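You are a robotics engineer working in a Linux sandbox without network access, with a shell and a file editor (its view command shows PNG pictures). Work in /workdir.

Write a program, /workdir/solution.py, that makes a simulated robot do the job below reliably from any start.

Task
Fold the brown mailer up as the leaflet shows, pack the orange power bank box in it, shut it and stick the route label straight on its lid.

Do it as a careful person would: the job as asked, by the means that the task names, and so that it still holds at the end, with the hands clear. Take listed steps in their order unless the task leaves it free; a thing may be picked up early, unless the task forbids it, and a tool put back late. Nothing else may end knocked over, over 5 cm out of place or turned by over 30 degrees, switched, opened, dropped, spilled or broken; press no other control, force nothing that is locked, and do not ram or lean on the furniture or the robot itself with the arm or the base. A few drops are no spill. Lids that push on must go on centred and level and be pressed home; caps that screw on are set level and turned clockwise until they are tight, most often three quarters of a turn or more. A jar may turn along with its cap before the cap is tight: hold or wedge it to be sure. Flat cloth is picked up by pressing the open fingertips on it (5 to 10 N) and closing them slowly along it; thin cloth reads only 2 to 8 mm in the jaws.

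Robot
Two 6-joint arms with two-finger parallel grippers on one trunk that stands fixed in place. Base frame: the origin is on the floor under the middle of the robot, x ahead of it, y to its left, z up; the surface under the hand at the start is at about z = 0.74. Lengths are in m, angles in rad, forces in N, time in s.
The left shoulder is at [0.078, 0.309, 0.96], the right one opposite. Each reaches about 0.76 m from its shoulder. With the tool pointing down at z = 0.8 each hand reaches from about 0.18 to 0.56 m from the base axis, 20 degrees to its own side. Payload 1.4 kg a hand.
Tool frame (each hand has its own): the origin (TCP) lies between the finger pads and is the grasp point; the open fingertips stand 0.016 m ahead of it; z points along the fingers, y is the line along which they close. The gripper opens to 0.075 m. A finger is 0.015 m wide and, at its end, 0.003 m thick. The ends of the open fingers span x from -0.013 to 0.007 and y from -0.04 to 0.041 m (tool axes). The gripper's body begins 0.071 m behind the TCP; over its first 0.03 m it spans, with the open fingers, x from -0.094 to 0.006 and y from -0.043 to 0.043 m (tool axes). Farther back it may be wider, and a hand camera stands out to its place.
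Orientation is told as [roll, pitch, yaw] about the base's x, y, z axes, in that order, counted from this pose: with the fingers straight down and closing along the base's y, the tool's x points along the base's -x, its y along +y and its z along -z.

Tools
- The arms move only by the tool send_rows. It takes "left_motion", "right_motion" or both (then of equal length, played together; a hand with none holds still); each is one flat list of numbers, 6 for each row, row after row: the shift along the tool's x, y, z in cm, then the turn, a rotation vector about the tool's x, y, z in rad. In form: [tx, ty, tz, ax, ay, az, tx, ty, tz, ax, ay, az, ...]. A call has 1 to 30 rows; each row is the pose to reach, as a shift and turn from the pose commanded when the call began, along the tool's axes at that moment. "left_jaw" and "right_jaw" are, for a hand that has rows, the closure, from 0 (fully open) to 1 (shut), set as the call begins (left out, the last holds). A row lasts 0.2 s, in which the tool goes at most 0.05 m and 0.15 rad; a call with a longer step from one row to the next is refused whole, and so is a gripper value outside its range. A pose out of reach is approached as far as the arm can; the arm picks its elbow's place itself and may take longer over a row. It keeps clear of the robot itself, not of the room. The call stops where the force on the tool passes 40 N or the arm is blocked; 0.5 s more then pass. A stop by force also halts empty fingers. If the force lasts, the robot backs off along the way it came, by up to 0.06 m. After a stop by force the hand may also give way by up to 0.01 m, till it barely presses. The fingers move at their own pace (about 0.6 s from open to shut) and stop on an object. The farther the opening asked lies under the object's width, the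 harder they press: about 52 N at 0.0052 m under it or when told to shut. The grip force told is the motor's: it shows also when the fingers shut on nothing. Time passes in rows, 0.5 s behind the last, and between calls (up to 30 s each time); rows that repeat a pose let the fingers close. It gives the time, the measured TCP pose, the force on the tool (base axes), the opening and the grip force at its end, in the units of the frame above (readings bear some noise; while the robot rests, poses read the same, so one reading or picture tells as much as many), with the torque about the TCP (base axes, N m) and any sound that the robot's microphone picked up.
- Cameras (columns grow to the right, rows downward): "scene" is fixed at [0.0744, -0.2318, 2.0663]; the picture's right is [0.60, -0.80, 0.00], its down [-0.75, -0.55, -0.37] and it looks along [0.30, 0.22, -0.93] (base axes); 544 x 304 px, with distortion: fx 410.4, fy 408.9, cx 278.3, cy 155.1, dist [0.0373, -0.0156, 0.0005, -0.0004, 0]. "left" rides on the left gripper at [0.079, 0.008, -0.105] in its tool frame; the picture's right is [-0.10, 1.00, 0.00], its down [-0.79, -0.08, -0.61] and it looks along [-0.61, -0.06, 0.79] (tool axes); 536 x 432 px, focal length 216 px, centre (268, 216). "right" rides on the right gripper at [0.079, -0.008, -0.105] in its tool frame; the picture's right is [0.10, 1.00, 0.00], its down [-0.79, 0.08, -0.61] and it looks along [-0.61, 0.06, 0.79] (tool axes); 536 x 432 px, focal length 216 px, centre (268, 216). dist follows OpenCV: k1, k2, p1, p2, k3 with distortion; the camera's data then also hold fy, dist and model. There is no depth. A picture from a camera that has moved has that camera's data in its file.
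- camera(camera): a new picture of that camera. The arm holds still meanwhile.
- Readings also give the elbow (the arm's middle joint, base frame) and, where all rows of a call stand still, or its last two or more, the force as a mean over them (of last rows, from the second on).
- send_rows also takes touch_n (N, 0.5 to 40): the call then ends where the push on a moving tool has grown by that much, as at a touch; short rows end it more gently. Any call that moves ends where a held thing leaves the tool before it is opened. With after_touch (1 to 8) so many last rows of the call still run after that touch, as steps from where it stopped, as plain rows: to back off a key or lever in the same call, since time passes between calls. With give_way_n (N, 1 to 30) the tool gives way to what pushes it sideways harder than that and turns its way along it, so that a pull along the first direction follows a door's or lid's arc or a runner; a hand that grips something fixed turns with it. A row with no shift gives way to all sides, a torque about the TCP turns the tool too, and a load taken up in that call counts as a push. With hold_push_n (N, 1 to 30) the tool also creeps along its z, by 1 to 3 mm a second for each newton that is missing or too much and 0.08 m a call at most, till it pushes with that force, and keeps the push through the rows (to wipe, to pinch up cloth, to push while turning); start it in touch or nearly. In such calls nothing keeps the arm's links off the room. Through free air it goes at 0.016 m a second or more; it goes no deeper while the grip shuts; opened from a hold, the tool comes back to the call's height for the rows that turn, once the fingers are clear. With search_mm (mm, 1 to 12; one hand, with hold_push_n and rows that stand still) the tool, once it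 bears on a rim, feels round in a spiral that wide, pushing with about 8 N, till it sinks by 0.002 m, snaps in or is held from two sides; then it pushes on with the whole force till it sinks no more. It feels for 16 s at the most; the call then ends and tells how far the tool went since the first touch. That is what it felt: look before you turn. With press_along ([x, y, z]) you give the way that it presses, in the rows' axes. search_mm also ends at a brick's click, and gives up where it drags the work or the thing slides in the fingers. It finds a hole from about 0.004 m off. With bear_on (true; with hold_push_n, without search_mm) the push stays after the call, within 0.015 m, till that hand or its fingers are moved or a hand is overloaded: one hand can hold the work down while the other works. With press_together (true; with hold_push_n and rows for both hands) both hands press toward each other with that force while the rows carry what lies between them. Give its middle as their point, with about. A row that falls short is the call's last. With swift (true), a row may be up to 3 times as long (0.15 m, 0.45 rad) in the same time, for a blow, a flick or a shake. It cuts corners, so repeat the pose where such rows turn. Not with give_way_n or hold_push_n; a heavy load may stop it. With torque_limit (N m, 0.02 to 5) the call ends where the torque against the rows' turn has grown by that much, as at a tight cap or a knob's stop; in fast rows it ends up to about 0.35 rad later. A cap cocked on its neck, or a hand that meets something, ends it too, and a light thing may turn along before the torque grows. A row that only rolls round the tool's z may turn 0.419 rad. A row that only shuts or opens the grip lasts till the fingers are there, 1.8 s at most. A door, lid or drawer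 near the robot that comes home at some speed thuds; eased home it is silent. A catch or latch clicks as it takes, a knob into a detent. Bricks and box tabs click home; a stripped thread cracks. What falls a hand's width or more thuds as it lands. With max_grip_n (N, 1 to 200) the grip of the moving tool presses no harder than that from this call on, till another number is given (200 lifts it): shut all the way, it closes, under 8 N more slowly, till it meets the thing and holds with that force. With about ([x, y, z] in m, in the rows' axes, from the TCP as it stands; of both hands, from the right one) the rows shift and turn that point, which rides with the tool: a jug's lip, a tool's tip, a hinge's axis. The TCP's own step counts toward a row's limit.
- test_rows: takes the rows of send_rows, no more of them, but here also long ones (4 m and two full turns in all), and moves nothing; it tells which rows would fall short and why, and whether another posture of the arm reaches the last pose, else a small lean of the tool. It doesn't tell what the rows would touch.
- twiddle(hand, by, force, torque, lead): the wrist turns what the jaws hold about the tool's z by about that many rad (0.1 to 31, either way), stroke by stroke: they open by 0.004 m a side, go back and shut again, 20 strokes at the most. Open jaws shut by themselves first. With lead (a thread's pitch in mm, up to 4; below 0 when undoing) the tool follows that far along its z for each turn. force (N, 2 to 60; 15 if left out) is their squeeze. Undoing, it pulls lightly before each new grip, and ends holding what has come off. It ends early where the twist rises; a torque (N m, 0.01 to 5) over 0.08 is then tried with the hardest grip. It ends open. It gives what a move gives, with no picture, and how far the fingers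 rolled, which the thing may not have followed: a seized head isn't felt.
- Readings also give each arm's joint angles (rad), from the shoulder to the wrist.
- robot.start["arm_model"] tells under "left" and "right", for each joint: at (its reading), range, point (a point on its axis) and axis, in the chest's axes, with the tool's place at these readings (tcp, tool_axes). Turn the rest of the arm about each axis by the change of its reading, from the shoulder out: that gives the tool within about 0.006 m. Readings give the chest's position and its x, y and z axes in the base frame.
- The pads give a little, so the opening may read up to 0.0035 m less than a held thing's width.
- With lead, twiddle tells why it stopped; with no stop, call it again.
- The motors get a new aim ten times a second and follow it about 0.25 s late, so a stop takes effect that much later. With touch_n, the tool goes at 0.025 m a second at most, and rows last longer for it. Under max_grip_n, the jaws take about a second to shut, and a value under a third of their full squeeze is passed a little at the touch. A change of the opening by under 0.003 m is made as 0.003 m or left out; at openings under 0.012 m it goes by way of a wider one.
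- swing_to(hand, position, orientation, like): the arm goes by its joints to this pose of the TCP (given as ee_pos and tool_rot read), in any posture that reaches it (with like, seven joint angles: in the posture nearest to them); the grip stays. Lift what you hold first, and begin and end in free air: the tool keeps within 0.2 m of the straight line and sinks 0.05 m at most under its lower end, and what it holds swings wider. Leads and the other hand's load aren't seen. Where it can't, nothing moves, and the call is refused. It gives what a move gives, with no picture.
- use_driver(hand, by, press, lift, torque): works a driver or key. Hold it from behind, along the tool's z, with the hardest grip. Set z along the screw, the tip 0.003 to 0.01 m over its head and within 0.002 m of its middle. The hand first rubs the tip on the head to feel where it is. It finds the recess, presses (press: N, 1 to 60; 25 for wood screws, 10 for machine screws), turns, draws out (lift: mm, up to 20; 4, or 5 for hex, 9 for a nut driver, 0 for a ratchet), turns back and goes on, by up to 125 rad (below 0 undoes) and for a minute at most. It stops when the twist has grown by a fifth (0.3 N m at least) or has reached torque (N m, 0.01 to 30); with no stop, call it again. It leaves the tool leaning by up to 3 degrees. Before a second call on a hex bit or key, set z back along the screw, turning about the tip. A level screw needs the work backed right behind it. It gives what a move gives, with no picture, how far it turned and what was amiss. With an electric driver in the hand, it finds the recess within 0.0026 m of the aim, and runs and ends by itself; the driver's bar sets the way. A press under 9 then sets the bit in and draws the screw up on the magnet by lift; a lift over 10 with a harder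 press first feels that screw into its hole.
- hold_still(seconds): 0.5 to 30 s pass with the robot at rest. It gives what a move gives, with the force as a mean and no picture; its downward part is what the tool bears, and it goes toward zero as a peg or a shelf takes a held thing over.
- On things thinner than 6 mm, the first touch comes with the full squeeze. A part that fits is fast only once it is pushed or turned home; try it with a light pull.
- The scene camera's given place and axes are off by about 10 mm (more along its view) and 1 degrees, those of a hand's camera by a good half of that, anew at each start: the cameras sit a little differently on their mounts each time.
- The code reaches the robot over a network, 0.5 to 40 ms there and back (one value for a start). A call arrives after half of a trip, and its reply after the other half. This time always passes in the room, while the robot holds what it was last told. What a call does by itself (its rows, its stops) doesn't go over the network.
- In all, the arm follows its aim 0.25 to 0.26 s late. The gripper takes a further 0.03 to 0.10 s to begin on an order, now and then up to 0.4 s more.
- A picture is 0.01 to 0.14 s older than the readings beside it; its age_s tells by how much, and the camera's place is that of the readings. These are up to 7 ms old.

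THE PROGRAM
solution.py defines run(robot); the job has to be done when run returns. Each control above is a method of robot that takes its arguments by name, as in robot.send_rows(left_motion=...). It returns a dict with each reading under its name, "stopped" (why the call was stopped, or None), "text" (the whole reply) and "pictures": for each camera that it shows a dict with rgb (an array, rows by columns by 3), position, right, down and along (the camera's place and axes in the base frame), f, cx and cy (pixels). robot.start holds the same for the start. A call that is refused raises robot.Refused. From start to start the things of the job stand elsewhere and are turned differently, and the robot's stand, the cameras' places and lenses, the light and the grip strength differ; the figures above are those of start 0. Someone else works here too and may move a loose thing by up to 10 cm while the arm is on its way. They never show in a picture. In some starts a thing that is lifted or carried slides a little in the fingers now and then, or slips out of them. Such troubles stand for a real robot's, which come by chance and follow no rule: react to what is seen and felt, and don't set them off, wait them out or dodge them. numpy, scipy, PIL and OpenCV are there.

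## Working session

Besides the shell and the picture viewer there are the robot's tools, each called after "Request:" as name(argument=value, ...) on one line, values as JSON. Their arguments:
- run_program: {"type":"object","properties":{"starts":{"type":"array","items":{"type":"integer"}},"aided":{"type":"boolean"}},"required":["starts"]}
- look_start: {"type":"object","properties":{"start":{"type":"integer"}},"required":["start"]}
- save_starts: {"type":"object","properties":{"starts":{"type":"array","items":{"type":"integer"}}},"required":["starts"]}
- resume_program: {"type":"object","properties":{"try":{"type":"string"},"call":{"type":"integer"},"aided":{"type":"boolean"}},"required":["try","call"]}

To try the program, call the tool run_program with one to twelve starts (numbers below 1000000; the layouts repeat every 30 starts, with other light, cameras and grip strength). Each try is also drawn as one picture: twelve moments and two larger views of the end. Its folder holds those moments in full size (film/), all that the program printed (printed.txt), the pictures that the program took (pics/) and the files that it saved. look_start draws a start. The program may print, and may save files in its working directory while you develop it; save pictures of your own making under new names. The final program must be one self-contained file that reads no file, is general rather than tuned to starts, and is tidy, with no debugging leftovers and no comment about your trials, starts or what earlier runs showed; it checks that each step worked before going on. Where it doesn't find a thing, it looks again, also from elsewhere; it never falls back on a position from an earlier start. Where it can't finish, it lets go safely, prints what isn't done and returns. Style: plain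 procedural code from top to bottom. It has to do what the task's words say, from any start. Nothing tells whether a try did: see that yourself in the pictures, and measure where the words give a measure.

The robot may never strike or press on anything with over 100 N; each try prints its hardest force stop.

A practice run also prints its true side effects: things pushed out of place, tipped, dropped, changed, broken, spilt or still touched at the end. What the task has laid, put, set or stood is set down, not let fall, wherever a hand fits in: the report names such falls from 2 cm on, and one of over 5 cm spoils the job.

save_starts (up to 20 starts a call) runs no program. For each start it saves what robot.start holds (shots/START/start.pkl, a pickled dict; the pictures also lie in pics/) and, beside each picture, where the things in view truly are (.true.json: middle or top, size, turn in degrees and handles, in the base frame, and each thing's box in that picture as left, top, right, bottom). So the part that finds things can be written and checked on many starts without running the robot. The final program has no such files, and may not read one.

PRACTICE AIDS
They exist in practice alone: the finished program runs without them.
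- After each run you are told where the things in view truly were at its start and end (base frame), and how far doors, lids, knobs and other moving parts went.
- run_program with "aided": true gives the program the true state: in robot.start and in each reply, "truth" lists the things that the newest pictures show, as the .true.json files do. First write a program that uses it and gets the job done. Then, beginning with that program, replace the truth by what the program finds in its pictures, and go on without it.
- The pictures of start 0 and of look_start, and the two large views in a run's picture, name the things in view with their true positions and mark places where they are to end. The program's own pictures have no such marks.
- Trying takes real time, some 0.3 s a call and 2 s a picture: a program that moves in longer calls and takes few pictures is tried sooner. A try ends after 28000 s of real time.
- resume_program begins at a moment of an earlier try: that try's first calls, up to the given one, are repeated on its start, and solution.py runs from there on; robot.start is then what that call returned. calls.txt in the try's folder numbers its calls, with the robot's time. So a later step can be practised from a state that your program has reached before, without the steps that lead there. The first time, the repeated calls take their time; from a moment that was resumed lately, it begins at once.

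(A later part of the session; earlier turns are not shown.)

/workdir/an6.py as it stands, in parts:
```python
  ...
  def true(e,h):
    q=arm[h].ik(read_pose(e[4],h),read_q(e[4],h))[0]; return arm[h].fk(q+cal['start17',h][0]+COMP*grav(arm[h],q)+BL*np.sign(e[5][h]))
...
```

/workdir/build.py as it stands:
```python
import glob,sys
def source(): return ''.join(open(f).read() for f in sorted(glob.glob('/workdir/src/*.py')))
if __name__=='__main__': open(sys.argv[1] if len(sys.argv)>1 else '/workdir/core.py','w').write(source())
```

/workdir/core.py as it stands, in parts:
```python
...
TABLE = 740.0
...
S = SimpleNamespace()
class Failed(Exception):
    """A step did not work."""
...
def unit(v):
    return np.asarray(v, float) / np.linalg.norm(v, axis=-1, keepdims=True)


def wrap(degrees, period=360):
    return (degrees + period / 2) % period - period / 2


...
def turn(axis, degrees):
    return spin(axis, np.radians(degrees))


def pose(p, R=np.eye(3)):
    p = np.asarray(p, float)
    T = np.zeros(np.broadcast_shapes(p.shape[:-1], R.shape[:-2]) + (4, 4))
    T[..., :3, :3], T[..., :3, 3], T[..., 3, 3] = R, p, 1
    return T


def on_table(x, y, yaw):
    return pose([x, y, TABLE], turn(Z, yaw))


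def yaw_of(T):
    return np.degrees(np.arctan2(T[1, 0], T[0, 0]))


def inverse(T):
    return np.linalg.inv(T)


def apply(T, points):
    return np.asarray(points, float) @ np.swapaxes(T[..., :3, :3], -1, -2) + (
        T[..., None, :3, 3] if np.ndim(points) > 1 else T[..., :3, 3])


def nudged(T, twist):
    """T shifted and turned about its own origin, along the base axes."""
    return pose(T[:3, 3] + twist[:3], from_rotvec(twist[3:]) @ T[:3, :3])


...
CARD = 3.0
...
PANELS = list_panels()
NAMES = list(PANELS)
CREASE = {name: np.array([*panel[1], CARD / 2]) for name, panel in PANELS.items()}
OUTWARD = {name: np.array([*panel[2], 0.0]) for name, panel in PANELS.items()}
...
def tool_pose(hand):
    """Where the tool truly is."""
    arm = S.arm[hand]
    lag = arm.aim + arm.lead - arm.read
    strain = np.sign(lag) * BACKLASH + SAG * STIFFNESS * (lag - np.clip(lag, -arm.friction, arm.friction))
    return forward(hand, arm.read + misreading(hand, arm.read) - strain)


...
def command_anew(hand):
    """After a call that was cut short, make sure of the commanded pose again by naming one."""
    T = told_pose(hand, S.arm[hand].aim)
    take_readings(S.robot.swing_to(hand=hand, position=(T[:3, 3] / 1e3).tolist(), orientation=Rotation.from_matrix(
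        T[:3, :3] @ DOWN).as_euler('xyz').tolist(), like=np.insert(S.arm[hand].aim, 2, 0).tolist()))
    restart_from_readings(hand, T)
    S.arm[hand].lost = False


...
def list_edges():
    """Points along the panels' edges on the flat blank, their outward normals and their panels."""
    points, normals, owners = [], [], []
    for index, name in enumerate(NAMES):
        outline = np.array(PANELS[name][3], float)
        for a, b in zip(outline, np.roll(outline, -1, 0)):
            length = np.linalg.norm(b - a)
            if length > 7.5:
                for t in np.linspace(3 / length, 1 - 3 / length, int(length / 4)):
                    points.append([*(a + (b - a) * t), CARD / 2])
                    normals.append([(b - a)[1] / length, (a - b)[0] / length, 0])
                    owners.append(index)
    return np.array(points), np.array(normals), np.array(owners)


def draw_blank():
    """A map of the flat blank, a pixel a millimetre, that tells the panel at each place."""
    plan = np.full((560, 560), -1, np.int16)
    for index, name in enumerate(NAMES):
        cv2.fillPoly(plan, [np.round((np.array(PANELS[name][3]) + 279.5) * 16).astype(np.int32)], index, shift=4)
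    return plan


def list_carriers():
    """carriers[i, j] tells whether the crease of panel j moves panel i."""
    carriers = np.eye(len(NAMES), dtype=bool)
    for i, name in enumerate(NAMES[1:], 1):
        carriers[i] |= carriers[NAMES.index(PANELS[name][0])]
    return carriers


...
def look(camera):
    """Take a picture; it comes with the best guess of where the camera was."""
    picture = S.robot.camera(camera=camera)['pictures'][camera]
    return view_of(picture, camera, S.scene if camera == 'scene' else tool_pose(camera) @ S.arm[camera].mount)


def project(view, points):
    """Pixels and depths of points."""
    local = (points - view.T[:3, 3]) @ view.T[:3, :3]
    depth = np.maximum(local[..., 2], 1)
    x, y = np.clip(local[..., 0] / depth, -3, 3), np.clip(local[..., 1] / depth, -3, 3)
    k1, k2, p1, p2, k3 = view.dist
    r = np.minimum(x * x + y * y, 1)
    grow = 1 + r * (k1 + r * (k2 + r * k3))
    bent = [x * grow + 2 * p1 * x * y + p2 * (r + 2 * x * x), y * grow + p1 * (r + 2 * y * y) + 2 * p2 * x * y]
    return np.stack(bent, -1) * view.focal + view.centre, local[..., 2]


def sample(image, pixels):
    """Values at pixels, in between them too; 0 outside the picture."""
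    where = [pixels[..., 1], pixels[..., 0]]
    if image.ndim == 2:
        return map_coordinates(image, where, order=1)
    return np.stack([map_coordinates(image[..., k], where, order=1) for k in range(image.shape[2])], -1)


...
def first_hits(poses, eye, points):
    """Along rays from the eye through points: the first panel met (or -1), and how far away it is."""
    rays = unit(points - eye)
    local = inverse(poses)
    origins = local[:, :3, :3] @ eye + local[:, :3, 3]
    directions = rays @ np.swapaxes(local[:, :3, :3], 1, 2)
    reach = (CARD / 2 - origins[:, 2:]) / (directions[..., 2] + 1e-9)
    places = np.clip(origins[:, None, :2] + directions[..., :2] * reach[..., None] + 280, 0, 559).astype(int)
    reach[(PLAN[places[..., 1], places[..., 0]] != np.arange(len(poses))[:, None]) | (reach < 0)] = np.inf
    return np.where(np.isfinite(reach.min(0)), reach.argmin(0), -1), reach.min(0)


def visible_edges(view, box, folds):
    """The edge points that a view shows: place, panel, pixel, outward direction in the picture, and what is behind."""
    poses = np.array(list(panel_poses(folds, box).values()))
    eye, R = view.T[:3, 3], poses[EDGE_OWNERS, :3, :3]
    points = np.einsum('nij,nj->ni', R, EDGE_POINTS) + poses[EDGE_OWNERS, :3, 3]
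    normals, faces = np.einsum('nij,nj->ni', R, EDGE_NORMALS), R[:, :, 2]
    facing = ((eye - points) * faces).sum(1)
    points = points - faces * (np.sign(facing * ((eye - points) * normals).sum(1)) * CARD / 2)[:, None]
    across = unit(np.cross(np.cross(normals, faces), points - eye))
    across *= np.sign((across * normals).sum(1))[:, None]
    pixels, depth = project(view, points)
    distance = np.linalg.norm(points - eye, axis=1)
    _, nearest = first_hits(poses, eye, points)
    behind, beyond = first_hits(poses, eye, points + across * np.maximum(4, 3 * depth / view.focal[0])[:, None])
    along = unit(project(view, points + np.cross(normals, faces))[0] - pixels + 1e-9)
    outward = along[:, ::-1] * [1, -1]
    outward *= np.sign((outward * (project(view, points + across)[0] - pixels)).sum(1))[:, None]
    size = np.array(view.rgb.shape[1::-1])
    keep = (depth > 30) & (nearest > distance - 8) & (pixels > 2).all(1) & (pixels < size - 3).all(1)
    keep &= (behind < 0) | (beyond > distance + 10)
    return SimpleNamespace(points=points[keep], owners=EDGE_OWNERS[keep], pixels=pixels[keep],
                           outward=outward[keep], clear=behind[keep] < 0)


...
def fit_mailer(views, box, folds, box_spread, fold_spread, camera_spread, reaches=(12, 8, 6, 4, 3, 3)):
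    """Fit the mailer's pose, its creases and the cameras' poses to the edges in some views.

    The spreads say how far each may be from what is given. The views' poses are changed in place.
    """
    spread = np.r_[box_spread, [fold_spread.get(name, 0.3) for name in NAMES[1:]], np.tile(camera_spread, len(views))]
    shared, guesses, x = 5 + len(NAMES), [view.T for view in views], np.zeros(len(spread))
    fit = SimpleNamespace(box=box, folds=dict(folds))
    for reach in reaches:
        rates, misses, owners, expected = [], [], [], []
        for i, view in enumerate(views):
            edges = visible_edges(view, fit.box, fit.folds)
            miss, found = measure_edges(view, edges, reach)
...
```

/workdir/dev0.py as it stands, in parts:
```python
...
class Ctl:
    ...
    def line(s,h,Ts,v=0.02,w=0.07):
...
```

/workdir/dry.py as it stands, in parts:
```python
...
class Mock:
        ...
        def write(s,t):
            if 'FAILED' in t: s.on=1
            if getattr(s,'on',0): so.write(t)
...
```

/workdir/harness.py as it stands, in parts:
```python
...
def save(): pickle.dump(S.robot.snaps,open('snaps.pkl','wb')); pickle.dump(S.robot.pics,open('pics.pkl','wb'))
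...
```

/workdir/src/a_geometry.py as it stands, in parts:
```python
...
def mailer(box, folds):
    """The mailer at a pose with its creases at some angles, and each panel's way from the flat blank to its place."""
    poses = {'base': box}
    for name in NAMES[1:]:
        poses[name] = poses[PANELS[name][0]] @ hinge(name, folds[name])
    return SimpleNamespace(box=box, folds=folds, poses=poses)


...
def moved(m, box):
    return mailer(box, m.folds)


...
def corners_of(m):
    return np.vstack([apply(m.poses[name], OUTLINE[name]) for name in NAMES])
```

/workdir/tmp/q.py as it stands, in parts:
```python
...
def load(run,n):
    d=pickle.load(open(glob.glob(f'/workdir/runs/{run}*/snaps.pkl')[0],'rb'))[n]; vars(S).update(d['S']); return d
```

View /workdir/tmp/a.png

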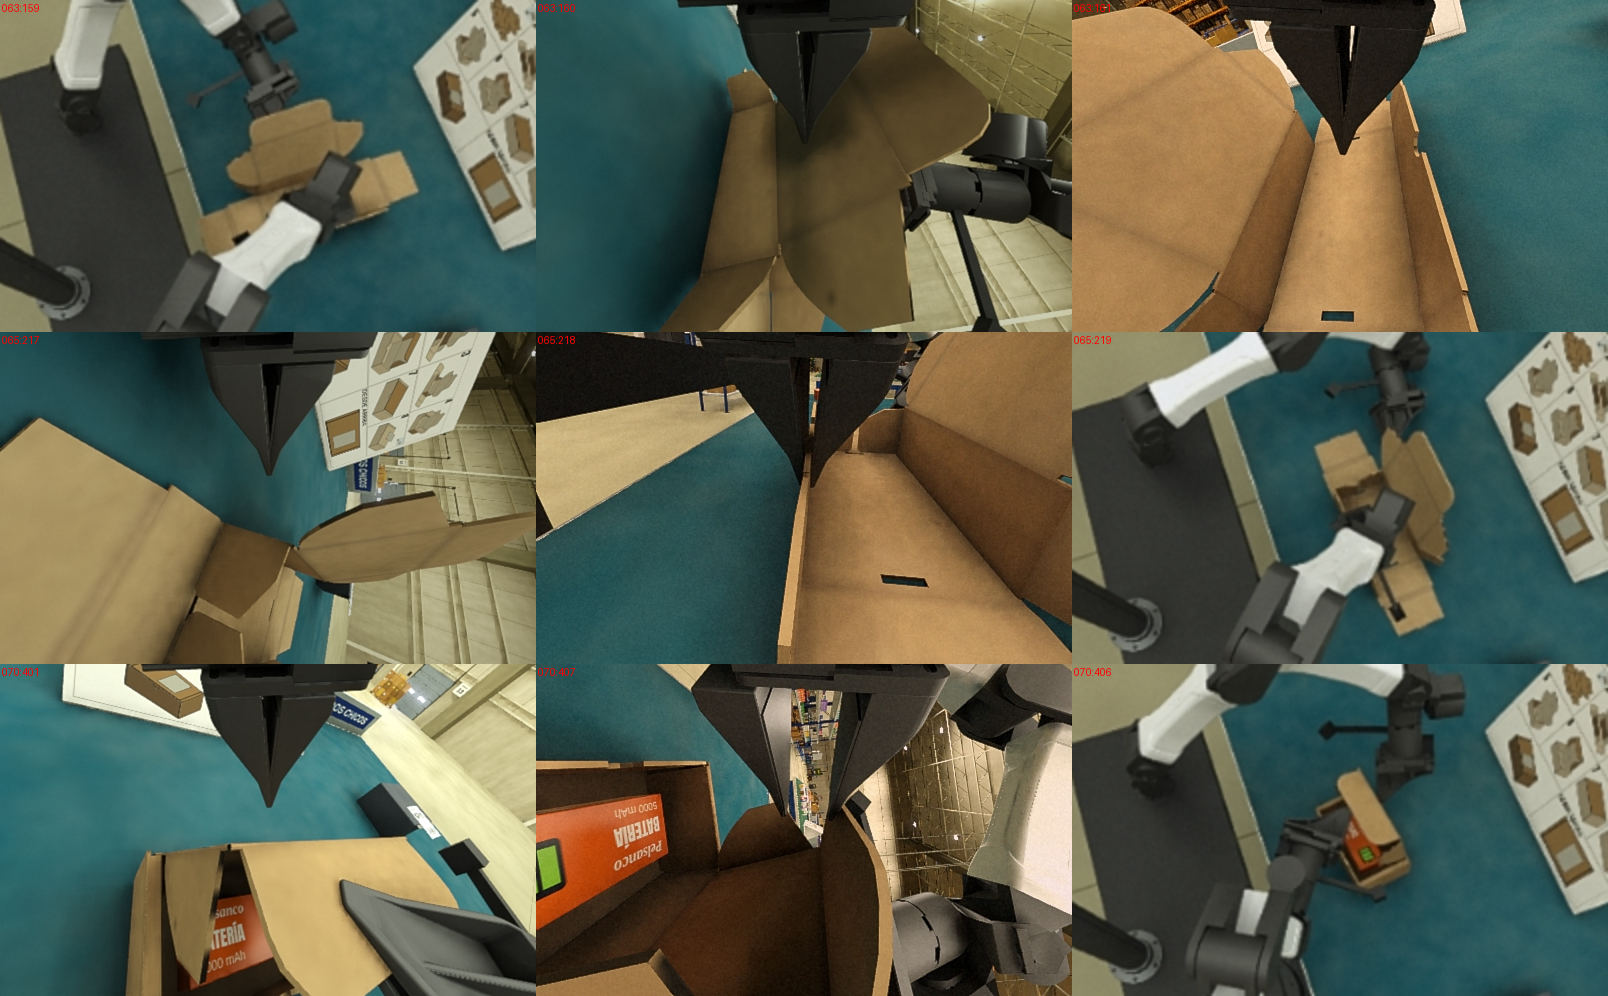

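```bash
cd /workdir; cat > src/d_vision.py <<'E'
# ---------------------------------------------------------------- pictures

def lens_pose(picture):
    u, _, vt = np.linalg.svd(np.array([picture['right'], picture['down'], picture['along']]).T)
    return pose(np.array(picture['position']) * 1e3, u @ vt)


def view_of(picture, camera, T):
    return SimpleNamespace(camera=camera, T=T, rgb=np.asarray(picture['rgb'], np.float32),
                           focal=np.array([picture['f'], picture.get('fy', picture['f'])]),
                           centre=np.array([picture['cx'], picture['cy']]) - 0.5,
                           dist=np.array(picture.get('dist', [0.0] * 5)))


def look(camera):
    """Take a picture; it comes with the best guess of where the camera was."""
    picture = S.robot.camera(camera=camera)['pictures'][camera]
    return view_of(picture, camera, S.scene if camera == 'scene' else tool_pose(camera) @ S.arm[camera].mount)


def project(view, points):
    """Pixels and depths of points."""
    local = (points - view.T[:3, 3]) @ view.T[:3, :3]
    depth = np.maximum(local[..., 2], np.maximum(np.abs(local[..., :2]).max(-1) / 3, 1e-3))
    x, y = local[..., 0] / depth, local[..., 1] / depth
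    if view.dist.any():
        k1, k2, p1, p2, k3 = view.dist
        r = np.minimum(x * x + y * y, 1)
        grow = 1 + r * (k1 + r * (k2 + r * k3))
        x, y = x * grow + 2 * p1 * x * y + p2 * (r + 2 * x * x), y * grow + p1 * (r + 2 * y * y) + 2 * p2 * x * y
    return np.stack([x, y], -1) * view.focal + view.centre, local[..., 2]


def pixel_size(view, frame):
    return np.linalg.norm(view.T[:3, 3] - frame[:3, 3]) / view.focal[0]


def sample(image, pixels):
    """Values at pixels, in between them too; 0 outside the picture."""
    where = [pixels[..., 1], pixels[..., 0]]
    if image.ndim == 2:
        return map_coordinates(image, where, order=1)
    return np.stack([map_coordinates(image[..., k], where, order=1) for k in range(image.shape[2])], -1)


def blurred(image, pixels):
    return cv2.GaussianBlur(image.astype(np.float32), (0, 0), pixels)


def is_card(rgb):
    r, g, b = np.moveaxis(rgb + 1, -1, 0)
    return (r > 1.08 * g) & (r < 1.68 * g) & (g > 1.33 * b) & (r > 40)


def is_table(rgb):
    r, g, b = np.moveaxis(rgb + 1, -1, 0)
    return (g > 1.35 * r) & (b > 1.2 * r) & (b < 1.45 * g) & (g > 22)


def is_orange(rgb):
    r, g, b = np.moveaxis(rgb + 1, -1, 0)
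    return (r > 1.75 * g) & (r > 2.6 * b) & (r > 70)


def whiteness(rgb):
    return np.clip((rgb.min(-1) - 90) / 70, 0, 1)


def search_outline(view, frame, outline, inside, outside, stages):
    """Shift and turn a frame, level, till its outline best parts `inside` from `outside`; and how well, up to 1.

    outline(frame) gives points and their outward directions in the picture.
    Each stage is how far to shift and in what steps, then the same for the turn.
    """
    for reach, step, turns, turn_step in stages:
        blur = max(0.5, 0.4 * step / pixel_size(view, frame))
        within, without = blurred(inside, blur), blurred(outside, blur)
        shifts = np.arange(-reach, reach + step / 2, step)
        grid = np.stack(np.meshgrid(shifts, shifts, [0]), -1).reshape(-1, 1, 3)
        begin, best = frame, -1
        for yaw in np.arange(-turns, turns + turn_step / 2, turn_step):
            turned = nudged(begin, np.r_[0, 0, 0, Z * np.radians(yaw)])
            points, outward = outline(turned)
            pixels, margin = project(view, points + grid)[0], outward * (0.6 + 1.5 * blur)
            scores = (sample(within, pixels - margin) * sample(without, pixels + margin)).sum(1) / max(len(points), 1)
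            if scores.max() > best:
                best, frame = scores.max(), nudged(turned, np.r_[grid[scores.argmax(), 0], 0, 0, 0])
    return frame, best


def block_outline(view, T, half, count=60):
    corners = apply(T, np.array(list(itertools.product((-1, 1), repeat=3))) * half)
    ring = corners[cv2.convexHull(project(view, corners)[0].astype(np.float32), returnPoints=False).ravel()]
    sides = np.roll(ring, -1, 0) - ring
    ends = np.cumsum(np.linalg.norm(sides, axis=1))
    places = np.interp((np.arange(count) + 0.5) / count * ends[-1], np.r_[0, ends], np.arange(len(ring) + 1))
    side = places.astype(int)
    points = ring[side] + sides[side] * (places - side)[:, None]
    along = project(view, points + unit(sides[side]))[0] - project(view, points)[0]
    return points, unit(along + 1e-9)[:, ::-1] * [1, -1]


# ---------------------------------------------------------------- seeing the mailer

def list_edges():
    """Points along the panels' edges on the flat blank, their outward normals and their panels."""
    points, normals, owners = [], [], []
    for index, outline in enumerate(OUTLINE.values()):
        for a, b in zip(outline, np.roll(outline, -1, 0)):
            length = np.linalg.norm(b - a)
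            if length > 7.5:
                for t in np.linspace(3 / length, 1 - 3 / length, int(length / 4)):
                    points.append(a + (b - a) * t)
                    normals.append(np.cross(b - a, Z) / length)
                    owners.append(index)
    return np.array(points), np.array(normals), np.array(owners)


def draw_blank():
    """A map of the flat blank, a pixel a millimetre, that tells the panel at each place."""
    plan = np.full((560, 560), -1, np.int16)
    for index, outline in enumerate(OUTLINE.values()):
        cv2.fillPoly(plan, [np.round((outline[:, :2] + 279.5) * 16).astype(np.int32)], index, shift=4)
    return plan


def list_carriers():
    """carriers[i, j] tells whether the crease of panel j moves panel i."""
    carriers = np.eye(len(NAMES), dtype=bool)
    for i, name in enumerate(NAMES[1:], 1):
        carriers[i] |= carriers[NAMES.index(PANELS[name][0])]
    return carriers


EDGE_POINTS, EDGE_NORMALS, EDGE_OWNERS = list_edges()
PLAN = draw_blank()
CARRIERS = list_carriers()


def first_hits(poses, eye, points):
    """Along rays from the eye through points: the first panel met (or -1), and how far away it is."""
    rays = unit(points - eye)
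    local = inverse(poses)
    origins = local[:, :3, :3] @ eye + local[:, :3, 3]
    directions = rays @ np.swapaxes(local[:, :3, :3], 1, 2)
    reach = (CARD / 2 - origins[:, 2:]) / (directions[..., 2] + 1e-9)
    places = np.clip(origins[:, None, :2] + directions[..., :2] * reach[..., None] + 280, 0, 559).astype(int)
    reach[(PLAN[places[..., 1], places[..., 0]] != np.arange(len(poses))[:, None]) | (reach < 0)] = np.inf
    return np.where(np.isfinite(reach.min(0)), reach.argmin(0), -1), reach.min(0)


def visible_edges(view, m, chosen=slice(None)):
    """The edge points that a view shows: place, panel, pixel, outward direction, and if no panel is behind them."""
    poses, eye, owners = np.array(list(m.poses.values())), view.T[:3, 3], EDGE_OWNERS[chosen]
    R = poses[owners, :3, :3]
    points = np.einsum('nij,nj->ni', R, EDGE_POINTS[chosen]) + poses[owners, :3, 3]
    normals, faces = np.einsum('nij,nj->ni', R, EDGE_NORMALS[chosen]), R[:, :, 2]
    facing, tangents = ((eye - points) * faces).sum(1), np.cross(normals, faces)
    points = points - faces * (np.sign(facing * ((eye - points) * normals).sum(1)) * CARD / 2)[:, None]
    across = unit(np.cross(tangents, points - eye))
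    across *= np.sign((across * normals).sum(1))[:, None]
    pixels, depth = project(view, points)
    distance = np.linalg.norm(points - eye, axis=1)
    _, nearest = first_hits(poses, eye, points)
    behind, beyond = first_hits(poses, eye, points + across * np.maximum(4, 3 * depth / view.focal[0])[:, None])
    outward = unit(project(view, points + tangents)[0] - pixels + 1e-9)[:, ::-1] * [1, -1]
    outward *= np.sign((outward * (project(view, points + across)[0] - pixels)).sum(1))[:, None]
    size = np.array(view.rgb.shape[1::-1])
    keep = (depth > 30) & (nearest > distance - 8) & (pixels > 2).all(1) & (pixels < size - 3).all(1)
    keep &= (behind < 0) | (beyond > distance + 10)
    return SimpleNamespace(points=points[keep], owners=owners[keep], pixels=pixels[keep], outward=outward[keep],
                           clear=behind[keep] < 0)


def measure_edges(view, edges, reach):
    """How far outward of each edge point, in pixels, the card ends; and how much that can be trusted.

    An edge against the table counts fully. One against anything else counts a little, and only from close by.
    """
    offsets = np.arange(-reach - 3, reach + 3.01, 0.5)
    colours = sample(view.rgb, edges.pixels[:, None] + edges.outward[:, None] * offsets[:, None])
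    card, n = is_card(colours[:, :-12]), np.arange(len(colours))
    warmth, shade = colours[..., 0] - 0.8 * colours[..., 1], np.log(colours + 12)
    outer = (warmth[:, 4:-8] - warmth[:, 8:-4]) / 8
    inner = np.abs(shade[:, 4:-8] - shade[:, 8:-4]).mean(-1) / 0.1
    misses, trust = np.zeros(len(n)), np.zeros(len(n))
    for step, fitting, worth in ((inner, card & (reach < 5) & (view.camera != 'scene'), 0.1),
                                 (outer, card & is_table(colours[:, 12:]) & edges.clear[:, None], 1)):
        k = (step * fitting / (1 + (offsets[6:-6] / reach) ** 2))[:, 1:-1].argmax(1) + 1
        a, b, c = step[n, k - 1], step[n, k], step[n, k + 1]
        found = fitting[n, k] & (b > 1)
        misses[found] = (offsets[k + 6] + 0.25 * np.clip((a - c) / np.minimum(a - 2 * b + c, -1e-6), -2, 2))[found]
        trust[found] = worth
    return misses, trust


def edge_rates(view, edges, m):
    """How the edges move outward in the picture with the camera's twist, and with the mailer's twist and creases."""
    here = edges.points
    gradient = np.stack([((project(view, here + 0.1 * axis)[0] - edges.pixels) * edges.outward).sum(1) / 0.1
                         for axis in (X, Y, Z)], -1)
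    camera = -np.c_[gradient, np.cross(here - view.T[:3, 3], gradient)]
    whole = np.c_[gradient, np.cross(here - m.box[:3, 3], gradient)]
    creases = [np.cross(here - apply(T, CREASE[name]), gradient) @ T[:3, :3] @ np.cross(OUTWARD[name], Z)
               for name, T in m.poses.items()]
    return camera, np.c_[whole, (np.radians(creases).T * CARRIERS[edges.owners])[:, 1:]]


def spreads(mm, degrees):
    return np.maximum(np.r_[np.broadcast_to(mm, 3), np.radians(np.broadcast_to(degrees, 3))], 1e-5)


def varied(m, x):
    """The mailer with its pose and its creases changed by the numbers in x."""
    return mailer(nudged(m.box, x[:6]), {name: m.folds[name] + change for name, change in zip(NAMES[1:], x[6:])})


def fit_mailer(views, m, spread, camera_spread, reaches, begin=0):
    """Fit the mailer's pose, its creases and the cameras' poses to the edges in some views.

    The spreads say how far each may be from what is given. The views' poses are changed in place.
    """
    shared, guesses = len(spread), [view.T for view in views]
    x, spread = np.r_[np.zeros(shared) + begin, np.zeros(6 * len(views))], np.r_[spread, np.tile(camera_spread, len(views))]
    for reach in reaches:
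        now, rates, misses, trusts = varied(m, x), [], [], []
        for i, view in enumerate(views):
            edges = visible_edges(view, now)
            miss, trust = measure_edges(view, edges, reach / 2 + 1 if view.camera == 'scene' else reach)
            rate = np.zeros((len(miss), len(x)))
            rate[:, shared + 6 * i:shared + 6 * i + 6], rate[:, :shared] = edge_rates(view, edges, now)
            rates.append(rate)
            misses.append(miss)
            trusts.append(trust)
        J, miss, trust, step = np.vstack(rates), np.concatenate(misses), np.concatenate(trusts), np.zeros(len(x))
        for scale in (reach / 2, reach / 3, reach / 5, reach / 6):
            weight = 0.5 * trust / (1 + ((miss - J @ step) / scale) ** 2) / max(1, reach / 4) ** 2
            information = (J.T * weight) @ J + np.diag(spread ** -2.0)
            step = np.linalg.solve(information, J.T @ (weight * miss) - x / spread ** 2)
        x += step
        for i, view in enumerate(views):
            view.T = nudged(guesses[i], x[shared + 6 * i:shared + 6 * i + 6])
    good = np.abs(miss - J @ step)[trust == 1] < 0.8
    return SimpleNamespace(mailer=varied(m, x), count=good.sum(), share=good.sum() / max(len(good), 1),
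                           covariance=np.linalg.inv(information))


def search_mailer(view, m, stages):
    """Where on the table a view shows the mailer, folded as it is given."""
    def outline(box):
        edges = visible_edges(view, moved(m, box), slice(None, None, 3))
        return edges.points[edges.clear], edges.outward[edges.clear]

    card = is_card(view.rgb)
    return search_outline(view, m.box, outline, card, is_table(view.rgb) + 0.3 * ~card, stages)


def cover(view, m):
    """How much more card than table, in square mm, a view shows where the mailer would be."""
    pixels, depth = project(view, corners_of(m))
    pixels, mask, first = np.round(pixels * 8 - 4).astype(np.int32), np.zeros(view.evidence.shape, np.uint8), 0
    for outline in OUTLINE.values():
        own, first = slice(first, first + len(outline)), first + len(outline)
        if depth[own].min() > 5:
            cv2.fillPoly(mask, [pixels[own]], 1, shift=4)
    return cv2.sumElems(view.evidence * mask)[0]


def edge_support(view, m, index):
    """The same for the edges that one crease moves, by how many of them the view shows."""
    edges = visible_edges(view, m, CARRIERS[EDGE_OWNERS, index])
    profile = sample(view.shade, edges.pixels[:, None] + edges.outward[:, None] * np.arange(-3, 4)[:, None])
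    steps = np.abs(profile[:, 2:] - profile[:, :-2]).max(1)
    return 25 * ((np.minimum(steps / 0.2, 1) - 0.45) * is_card(sample(view.rgb, edges.pixels - 4 * edges.outward))).sum()


def match_mailer(views, m, spread):
    """Roughly the changes to the mailer's pose and creases that suit the views, tried one at a time."""
    for view in views:
        evidence = is_card(view.rgb).astype(np.float32) - is_table(view.rgb)
        view.evidence = cv2.resize(evidence, None, fx=0.5, fy=0.5, interpolation=cv2.INTER_AREA)
        view.evidence *= (2 * min(pixel_size(view, m.box), 2.5)) ** 2
        view.shade = np.log(blurred(view.rgb[..., 0], 0.7) + 12)

    def merit(x, i):
        now = varied(m, x)
        edges = sum(edge_support(view, now, i - 5) for view in views if view.camera != 'scene') if i > 5 else 0
        return sum(cover(view, now) for view in views) + edges - 40 * ((x / spread) ** 2).sum()

    x, unit_changes = np.zeros(len(spread)), np.diag(spread)
    for reach, count in ((2.5, 11), (1.5, 9), (0.4, 5)):
        for i in np.flatnonzero(spread > np.r_[spreads(2, 1), [4] * len(FLAT)]):
            x = max((x + t * unit_changes[i] for t in np.linspace(-reach, reach, count)), key=lambda x: merit(x, i))
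    return x


def mailer_spread(shift, turn_by, folds, slack=0.3):
    """How far the mailer, lying on the table, and its creases may be from what is expected."""
    return np.r_[spreads([shift, shift, 0.3], [0.2, 0.2, turn_by]), [folds.get(name, slack) for name in NAMES[1:]]]


def track_mailer(views, m, spread):
    begin = match_mailer(views, m, spread)
    return fit_mailer(views, m, spread, spreads(1.2, 0.2), (9, 6, 4, 4, 3), begin)


E
cat > src/e_room.py <<'E'
# ---------------------------------------------------------------- seeing the other things
# Label frame: origin in its middle, y from the end that stands out of the feeder to the other.
# Leaflet frame: origin in the middle of its foot, y toward its back.

BANK = np.array([55, 25, 15.0])
LABEL = np.array([30, 37, 0.0])
FEEDER = np.array([60, 59, 37.5])
FEEDER_AT = pose([0, 46, -37.5])
LEAFLET = np.array([210, 164, 8.0])
LEAFLET_AT = pose([0, 0, 0], turn(X, 56)) @ pose([0, 164, -8])
GRID = np.stack(np.meshgrid(np.arange(100, 1000, 4.0), np.arange(-700, 900, 4.0), [TABLE], indexing='ij'), -1)[:, :, 0]


def largest_part(mask):
    _, parts, stats, _ = cv2.connectedComponentsWithStats(mask.astype(np.uint8))
    return (parts == 1 + stats[1:, cv2.CC_STAT_AREA].argmax()) if len(stats) > 1 else mask


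def from_above(view, height=0):
    """What a view shows at the places of the grid, at some height over the table."""
    return sample(view.rgb, project(view, GRID + height * Z)[0])


def find_table(view):
    """Where on the grid the table is bare, and where it is at all."""
    bare = cv2.morphologyEx(is_table(from_above(view)).astype(np.uint8), cv2.MORPH_OPEN, np.ones((3, 3)))
    bare = largest_part(cv2.dilate(bare, np.ones((1, 61)))) & (bare > 0)
    if bare.sum() < 10000:
        raise Failed('the table is not to be seen')
    low, high = np.percentile(GRID[bare], [0.3, 99.7], axis=0)
    return bare, ((GRID >= low) & (GRID <= high)).all(-1)


def find_leaflet(view):
    def outline(frame):
        points, outward = block_outline(view, frame @ LEAFLET_AT @ pose(8 * Z), LEAFLET * [1, 1, 0], 100)
        low = points[:, 2] < TABLE + 90
        return points[low], outward[low]

    frame, score = search_outline(view, on_table(720, 80, -90), outline, whiteness(view.rgb) * ~is_card(view.rgb),
                                  is_table(view.rgb), [(300, 15, 24, 4), (16, 4, 4, 1)])
    return frame if score > 0.3 else None


def find_bank(view, near=None):
    """The pose of the power bank box where it lies flat: on the table, or about where it is expected."""
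    orange = is_orange(view.rgb)
    if near is None:
        spot = cv2.boxFilter((is_orange(from_above(view, 25)) & S.table).astype(np.float32), -1, (21, 21))
        near, stages = pose(GRID.reshape(-1, 3)[spot.argmax()] + 15 * Z), [(42, 7, 90, 10)]
    else:
        stages = [(24, 4, 18, 6)]
    filled = cv2.morphologyEx(orange.astype(np.uint8), cv2.MORPH_CLOSE, np.ones((3, 3)))
    frame, score = search_outline(view, near, lambda T: block_outline(view, T, BANK), filled, 1 - filled,
                                  stages + [(6, 2, 8, 2), (2, 0.5, 2, 0.5)])
    return frame if score > 0.3 else None


def find_label(view, near, stages):
    """The label's pose, about where it is expected."""
    light = np.clip(view.rgb[..., 2] / max(np.percentile(sample(view.rgb[..., 2], project(
        view, apply(near, np.random.default_rng(0).uniform(-LABEL, LABEL, (200, 3))))[0]), 90), 120), 0, 1)
    white = np.clip((light - 0.5) / 0.35, 0, 1)
    frame, score = search_outline(view, near, lambda T: block_outline(view, T, LABEL), white, 1 - white, stages)
    return frame if score > 0.3 else None


def find_feeder(view):
    """The pose of the label on its feeder."""
    white = whiteness(view.rgb) * ~is_card(view.rgb)
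    dark = (view.rgb.max(-1) < 150) & ~is_table(view.rgb) & ~is_card(view.rgb)
    top = project(view, GRID + 75 * Z)[0]
    spot = np.minimum(cv2.boxFilter(sample(white, top), -1, (15, 15)), 1.5 * cv2.boxFilter(
        sample(dark.astype(np.float32), top), -1, (41, 41))) * cv2.erode(S.table.astype(np.uint8), np.ones((9, 9)))
    around = cv2.boxFilter(sample(is_table(view.rgb).astype(np.float32), top), -1, (71, 71))
    near = pose(GRID.reshape(-1, 3)[(spot * around ** 2).argmax()] + 75 * Z, turn(Z, -90))
    near, score = search_outline(view, near, lambda T: block_outline(view, T @ FEEDER_AT, FEEDER), dark,
                                 is_table(view.rgb), [(24, 6, 180, 6), (6, 2, 4, 2)])
    return find_label(view, near, [(8, 1, 3, 1)]) if score > 0.25 else None


def find_blank(view):
    box, score = search_mailer(view, mailer(on_table(420, 80, 0), FLAT), [(270, 15, 180, 6), (12, 4, 4, 1)])
    return box if score > 0.35 else None


E
cat > src/f_calibrate.py <<'E'
E
git status >/dev/null 2>&1; mv src/e_calibrate.py old/e_calibrate.py; python build.py; cat > tmp/t_room.py <<'E'
import sys; sys.path.insert(0,'/workdir')
from core import *
import pickle,json,time
from PIL import Image,ImageDraw
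np.set_printoptions(precision=0,suppress=True,linewidth=200)
W=Image.new('RGB',(260*6,200*5)); rooms={}
for n in range(30):
    t0=time.time()
    st=pickle.load(open(f'/workdir/shots/{n}/start.pkl','rb')); p=st['pictures']['scene']; v=view_of(p,'scene',lens_pose(p))
    T={t['name']:t for t in json.load(open(f'/workdir/shots/{n}/pics/000_scene.true.json'))['things']}
    tp=lambda k:pose(np.array(T[k]['centre'])*1e3,turn(Z,T[k]['yaw']))
    err=lambda F,k,per=360:'None' if F is None else np.r_[(F-tp(k))[:2,3],wrap(yaw_of(F)-T[k]['yaw'],per)]
    tb=on_table(*tp('brown mailer')[:2,3],T['brown mailer']['yaw']); b=find_blank(v); eb=err(b,'brown mailer')
    if b is not None:
        v.T=tb@inverse(b)@v.T; f=fit_mailer([v],mailer(tb,FLAT),mailer_spread(0,0,{}),spreads(12,1),(6,4,3,3))
    bare,S.table=find_table(v); L=find_leaflet(v); B=find_bank(v); F=find_feeder(v)
    print(n,'blank',eb,f.count,'bank',err(B,'orange power bank box',180),'label',err(F,'route label'),'table',GRID[S.table].min(0)[:2],GRID[S.table].max(0)[:2],'leaflet',None if L is None else np.r_[L[:2,3],yaw_of(L)],'%.1fs'%(time.time()-t0))
    rooms[n]=dict(table=S.table,leaflet=L,bank=tp('orange power bank box'),label=tp('route label'),box=tb)
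    ys,xs=np.meshgrid(np.arange(850,-710,-6.),np.arange(1150,-50,-6.))
    a=Image.fromarray(sample(v.rgb,project(v,np.stack([xs,ys,xs*0+740],-1))[0]).astype(np.uint8)); d=ImageDraw.Draw(a); d.text((2,2),str(n),fill=(255,0,0)); px=lambda p:((850-p[1])/6,(1150-p[0])/6)
    d.rectangle([px(GRID[S.table].max(0)),px(GRID[S.table].min(0))],outline=(255,255,0))
    if L is not None: d.line([px(apply(L,[-210,0,0])),px(apply(L,[210,0,0]))],fill=(255,0,0),width=2)
    W.paste(a,((n%6)*260,(n//6)*200))
W.save('/workdir/tmp/a.png'); pickle.dump(rooms,open('/workdir/tmp/rooms.pkl','wb'))
E
python tmp/t_room.py
```

```text
0 blank [-12.  30.  -1.] 218 bank None label [4. 1. 2.] table [ 308. -632.] [996. 744.] leaflet [754. 148. -94.] 1.9s
1 blank [6. 3. 1.] 310 bank None label [-2.  0. -1.] table [ 260. -592.] [984. 776.] leaflet [709. 132. -75.] 1.9s
2 blank [-8. 11.  0.] 325 bank None label [-2. -1.  0.] table [ 256. -588.] [988. 796.] leaflet [716. -21. -93.] 1.8s
3 blank [ 5. 15.  0.] 274 bank [0. 2. 0.] label None table [ 208. -632.] [936. 744.] leaflet [679. -18. -89.] 1.8s
4 blank [1. 2. 1.] 227 bank None label [-7. -3.  2.] table [ 260. -640.] [988. 740.] leaflet [720. 132. -96.] 1.7s
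5 blank [ 17. -32.   1.] 152 bank [ 1. -2.  2.] label [-1.  3.  1.] table [ 164. -700.] [900. 624.] leaflet [645.  24. -82.] 1.7s
6 blank [-18.  -4.   0.] 269 bank None label [ 2. -1. -1.] table [ 208. -700.] [936. 640.] leaflet [ 660. -160.  -91.] 1.6s
7 blank [10. -4. -1.] 225 bank None label [ 0.  0. -1.] table [ 256. -628.] [988. 744.] leaflet [746. -70. -85.] 1.7s
8 blank [ 1. -4.  1.] 243 bank None label [-3.  0.  0.] table [ 208. -540.] [936. 840.] leaflet [683.  61. -87.] 1.7s
9 blank [-4.  9.  1.] 321 bank None label [-2.  2.  0.] table [ 260. -584.] [988. 784.] leaflet [754.  27. -91.] 1.7s
10 blank [-2.  5.  1.] 266 bank None label [ 3.  2. -2.] table [ 308. -632.] [996. 744.] leaflet [ 754.  110. -103.] 1.7s
11 blank [-24.  11.   1.] 285 bank [ 1. -0. -3.] label [-1.  1.  0.] table [ 308. -584.] [996. 792.] leaflet [758.  16. -88.] 1.7s
12 blank None 285 bank None label [10.  3. -2.] table [ 320. -700.] [996. 600.] leaflet [ 735. -217.  -98.] 1.7s
13 blank [-13. -19.   0.] 264 bank [16. -2. -8.] label [ 1. -1.  0.] table [ 308. -696.] [996. 680.] leaflet [806. -44. -96.] 1.8s
14 blank [ 8. -9.  0.] 243 bank None label [-2.  1. -1.] table [ 208. -588.] [940. 792.] leaflet [649. -14. -89.] 1.8s
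15 blank [-8.  3. -1.] 262 bank None label [0. 1. 1.] table [ 360. -628.] [996. 740.] leaflet [825. -36. -88.] 2.0s
16 blank [ 7. 20.  1.] 232 bank None label [0. 0. 1.] table [ 256. -700.] [996. 648.] leaflet [788.  16. -89.] 1.8s
17 blank [ -5. -10.  -1.] 267 bank None label [1. 3. 0.] table [ 360. -660.] [996. 680.] leaflet [818.   1. -84.] 1.7s
18 blank [  5. -24.   0.] 255 bank None label None table [ 256. -696.] [992. 688.] leaflet [731. -96. -75.] 1.9s
19 blank [ 4. 11. -1.] 293 bank None label [4. 1. 1.] table [ 208. -588.] [944. 684.] leaflet [675. 117. -88.] 1.8s
20 blank [ 17. -10.   0.] 334 bank None label [-5.  1. -2.] table [ 208. -536.] [948. 840.] leaflet [638. 166. -88.] 1.8s
21 blank [ -7. -13.  -0.] 269 bank [-3.  1.  0.] label [5. 0. 1.] table [ 180. -568.] [896. 752.] leaflet [ 611.  154. -100.] 1.8s
22 blank [17. 25. -1.] 313 bank None label [18.  2. -2.] table [ 208. -672.] [940. 692.] leaflet [709.  58. -90.] 1.8s
23 blank [-6. 13.  0.] 348 bank None label [-1. -1.  0.] table [ 204. -540.] [936. 844.] leaflet [705. 166. -88.] 1.8s
24 blank [-22.   7.   0.] 308 bank [ 2.  1. -0.] label [1. 1. 0.] table [ 208. -688.] [936. 656.] leaflet [701.  27. -94.] 1.8s
25 blank [-7. 29. -1.] 309 bank None label [ 5. -1.  0.] table [ 308. -588.] [996. 800.] leaflet [765. 155. -81.] 1.8s
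26 blank [-12. -13.   0.] 327 bank None label None table [ 164. -700.] [888. 636.] leaflet [ 630. -137.  -95.] 1.9s
27 blank [ -2. -14.  -2.] 257 bank None label None table [ 260. -700.] [988. 636.] leaflet [720. -29. -95.] 1.8s
28 blank [23. -8.  0.] 345 bank [-18. -45.  -2.] label [0. 1. 1.] table [ 308. -540.] [996. 844.] leaflet [810. 147. -91.] 1.7s
29 blank [-9. -8. -1.] 286 bank [-33. -10.  -1.] label [ 2. -1.  1.] table [ 204. -604.] [932. 692.] leaflet [698. -93. -81.] 1.8s
```

```bash
cd /workdir; python - <<'E'
def sub(f,a,b):
    s=open(f).read(); assert a in s,(f,a); open(f,'w').write(s.replace(a,b))
sub('src/d_vision.py','''def is_orange(rgb):
    r, g, b = np.moveaxis(rgb + 1, -1, 0)
    return (r > 1.75 * g) & (r > 2.6 * b) & (r > 70)
''','''def orangeness(rgb):
    return np.clip((rgb[..., 0] - 1.25 * rgb[..., 1] - 12) / 22, 0, 1)
''')
sub('src/e_room.py','orange = is_orange(view.rgb)','orange = cv2.morphologyEx(orangeness(view.rgb), cv2.MORPH_CLOSE, np.ones((3, 3)))')
sub('src/e_room.py','(is_orange(from_above(view, 25)) & S.table).astype(np.float32)','orangeness(from_above(view, 25)) * S.table')
sub('src/e_room.py','''    filled = cv2.morphologyEx(orange.astype(np.uint8), cv2.MORPH_CLOSE, np.ones((3, 3)))
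''','')
sub('src/e_room.py','filled, 1 - filled','orange, 1 - orange')
sub('src/e_room.py','[(8, 1, 3, 1)]','[(21, 3, 9, 3), (3, 1, 3, 1)]')
E
python build.py; python tmp/t_room.py | cut -d' ' -f1- | sed 's/blank.*bank/bank/; s/table.*//' | paste - - 
```

```text
0 bank [-0.  0.  0.] label [4. 1. 2.] 	1 bank [ 2.  0. -2.] label [-2.  0. -1.] 
2 bank [ 2.  2. -0.] label [-2. -1.  0.] 	3 bank [ 0. -1.  1.] label None 
4 bank [0. 0. 0.] label [-8. -4.  4.] 	5 bank [ 2. -1.  0.] label [-1.  3.  1.] 
6 bank [ 0. -0. -2.] label [ 2. -1.  0.] 	7 bank [ 0. -0.  0.] label [ 0.  0. -1.] 
8 bank None label [-3.  0.  0.] 	9 bank [ 2. -1. -2.] label [-2.  2.  0.] 
10 bank [1. 0. 2.] label [ 3.  2. -2.] 	11 bank [ 2. -0. -1.] label [-1.  1.  0.] 
12 bank [10.  7.  2.] label [10.  3. -2.] 	13 bank [1. 2. 1.] label [ 1. -1.  0.] 
14 bank [ 1. -2. -2.] label [-2.  1. -1.] 	15 bank None label [0. 1. 1.] 
16 bank None label [0. 0. 1.] 	17 bank [-1. -2.  0.] label [1. 3. 0.] 
18 bank None label None 	19 bank [ 0.  0. -0.] label [4. 1. 1.] 
20 bank [ 0. -1. -1.] label [-5.  1. -2.] 	21 bank [-2. -1.  0.] label [5. 0. 1.] 
22 bank None label [0. 1. 2.] 	23 bank [2. 0. 0.] label [-1. -1.  0.] 
24 bank [-0. -0. -0.] label [1. 1. 0.] 	25 bank None label [ 5. -1.  0.] 
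26 bank [-3. -0.  0.] label None 	27 bank [ 0. -1.  1.] label None 
28 bank [-2. -0.  0.] label [0. 1. 1.] 	29 bank [-0.  1. -0.] label [ 2. -1.  1.] 
```

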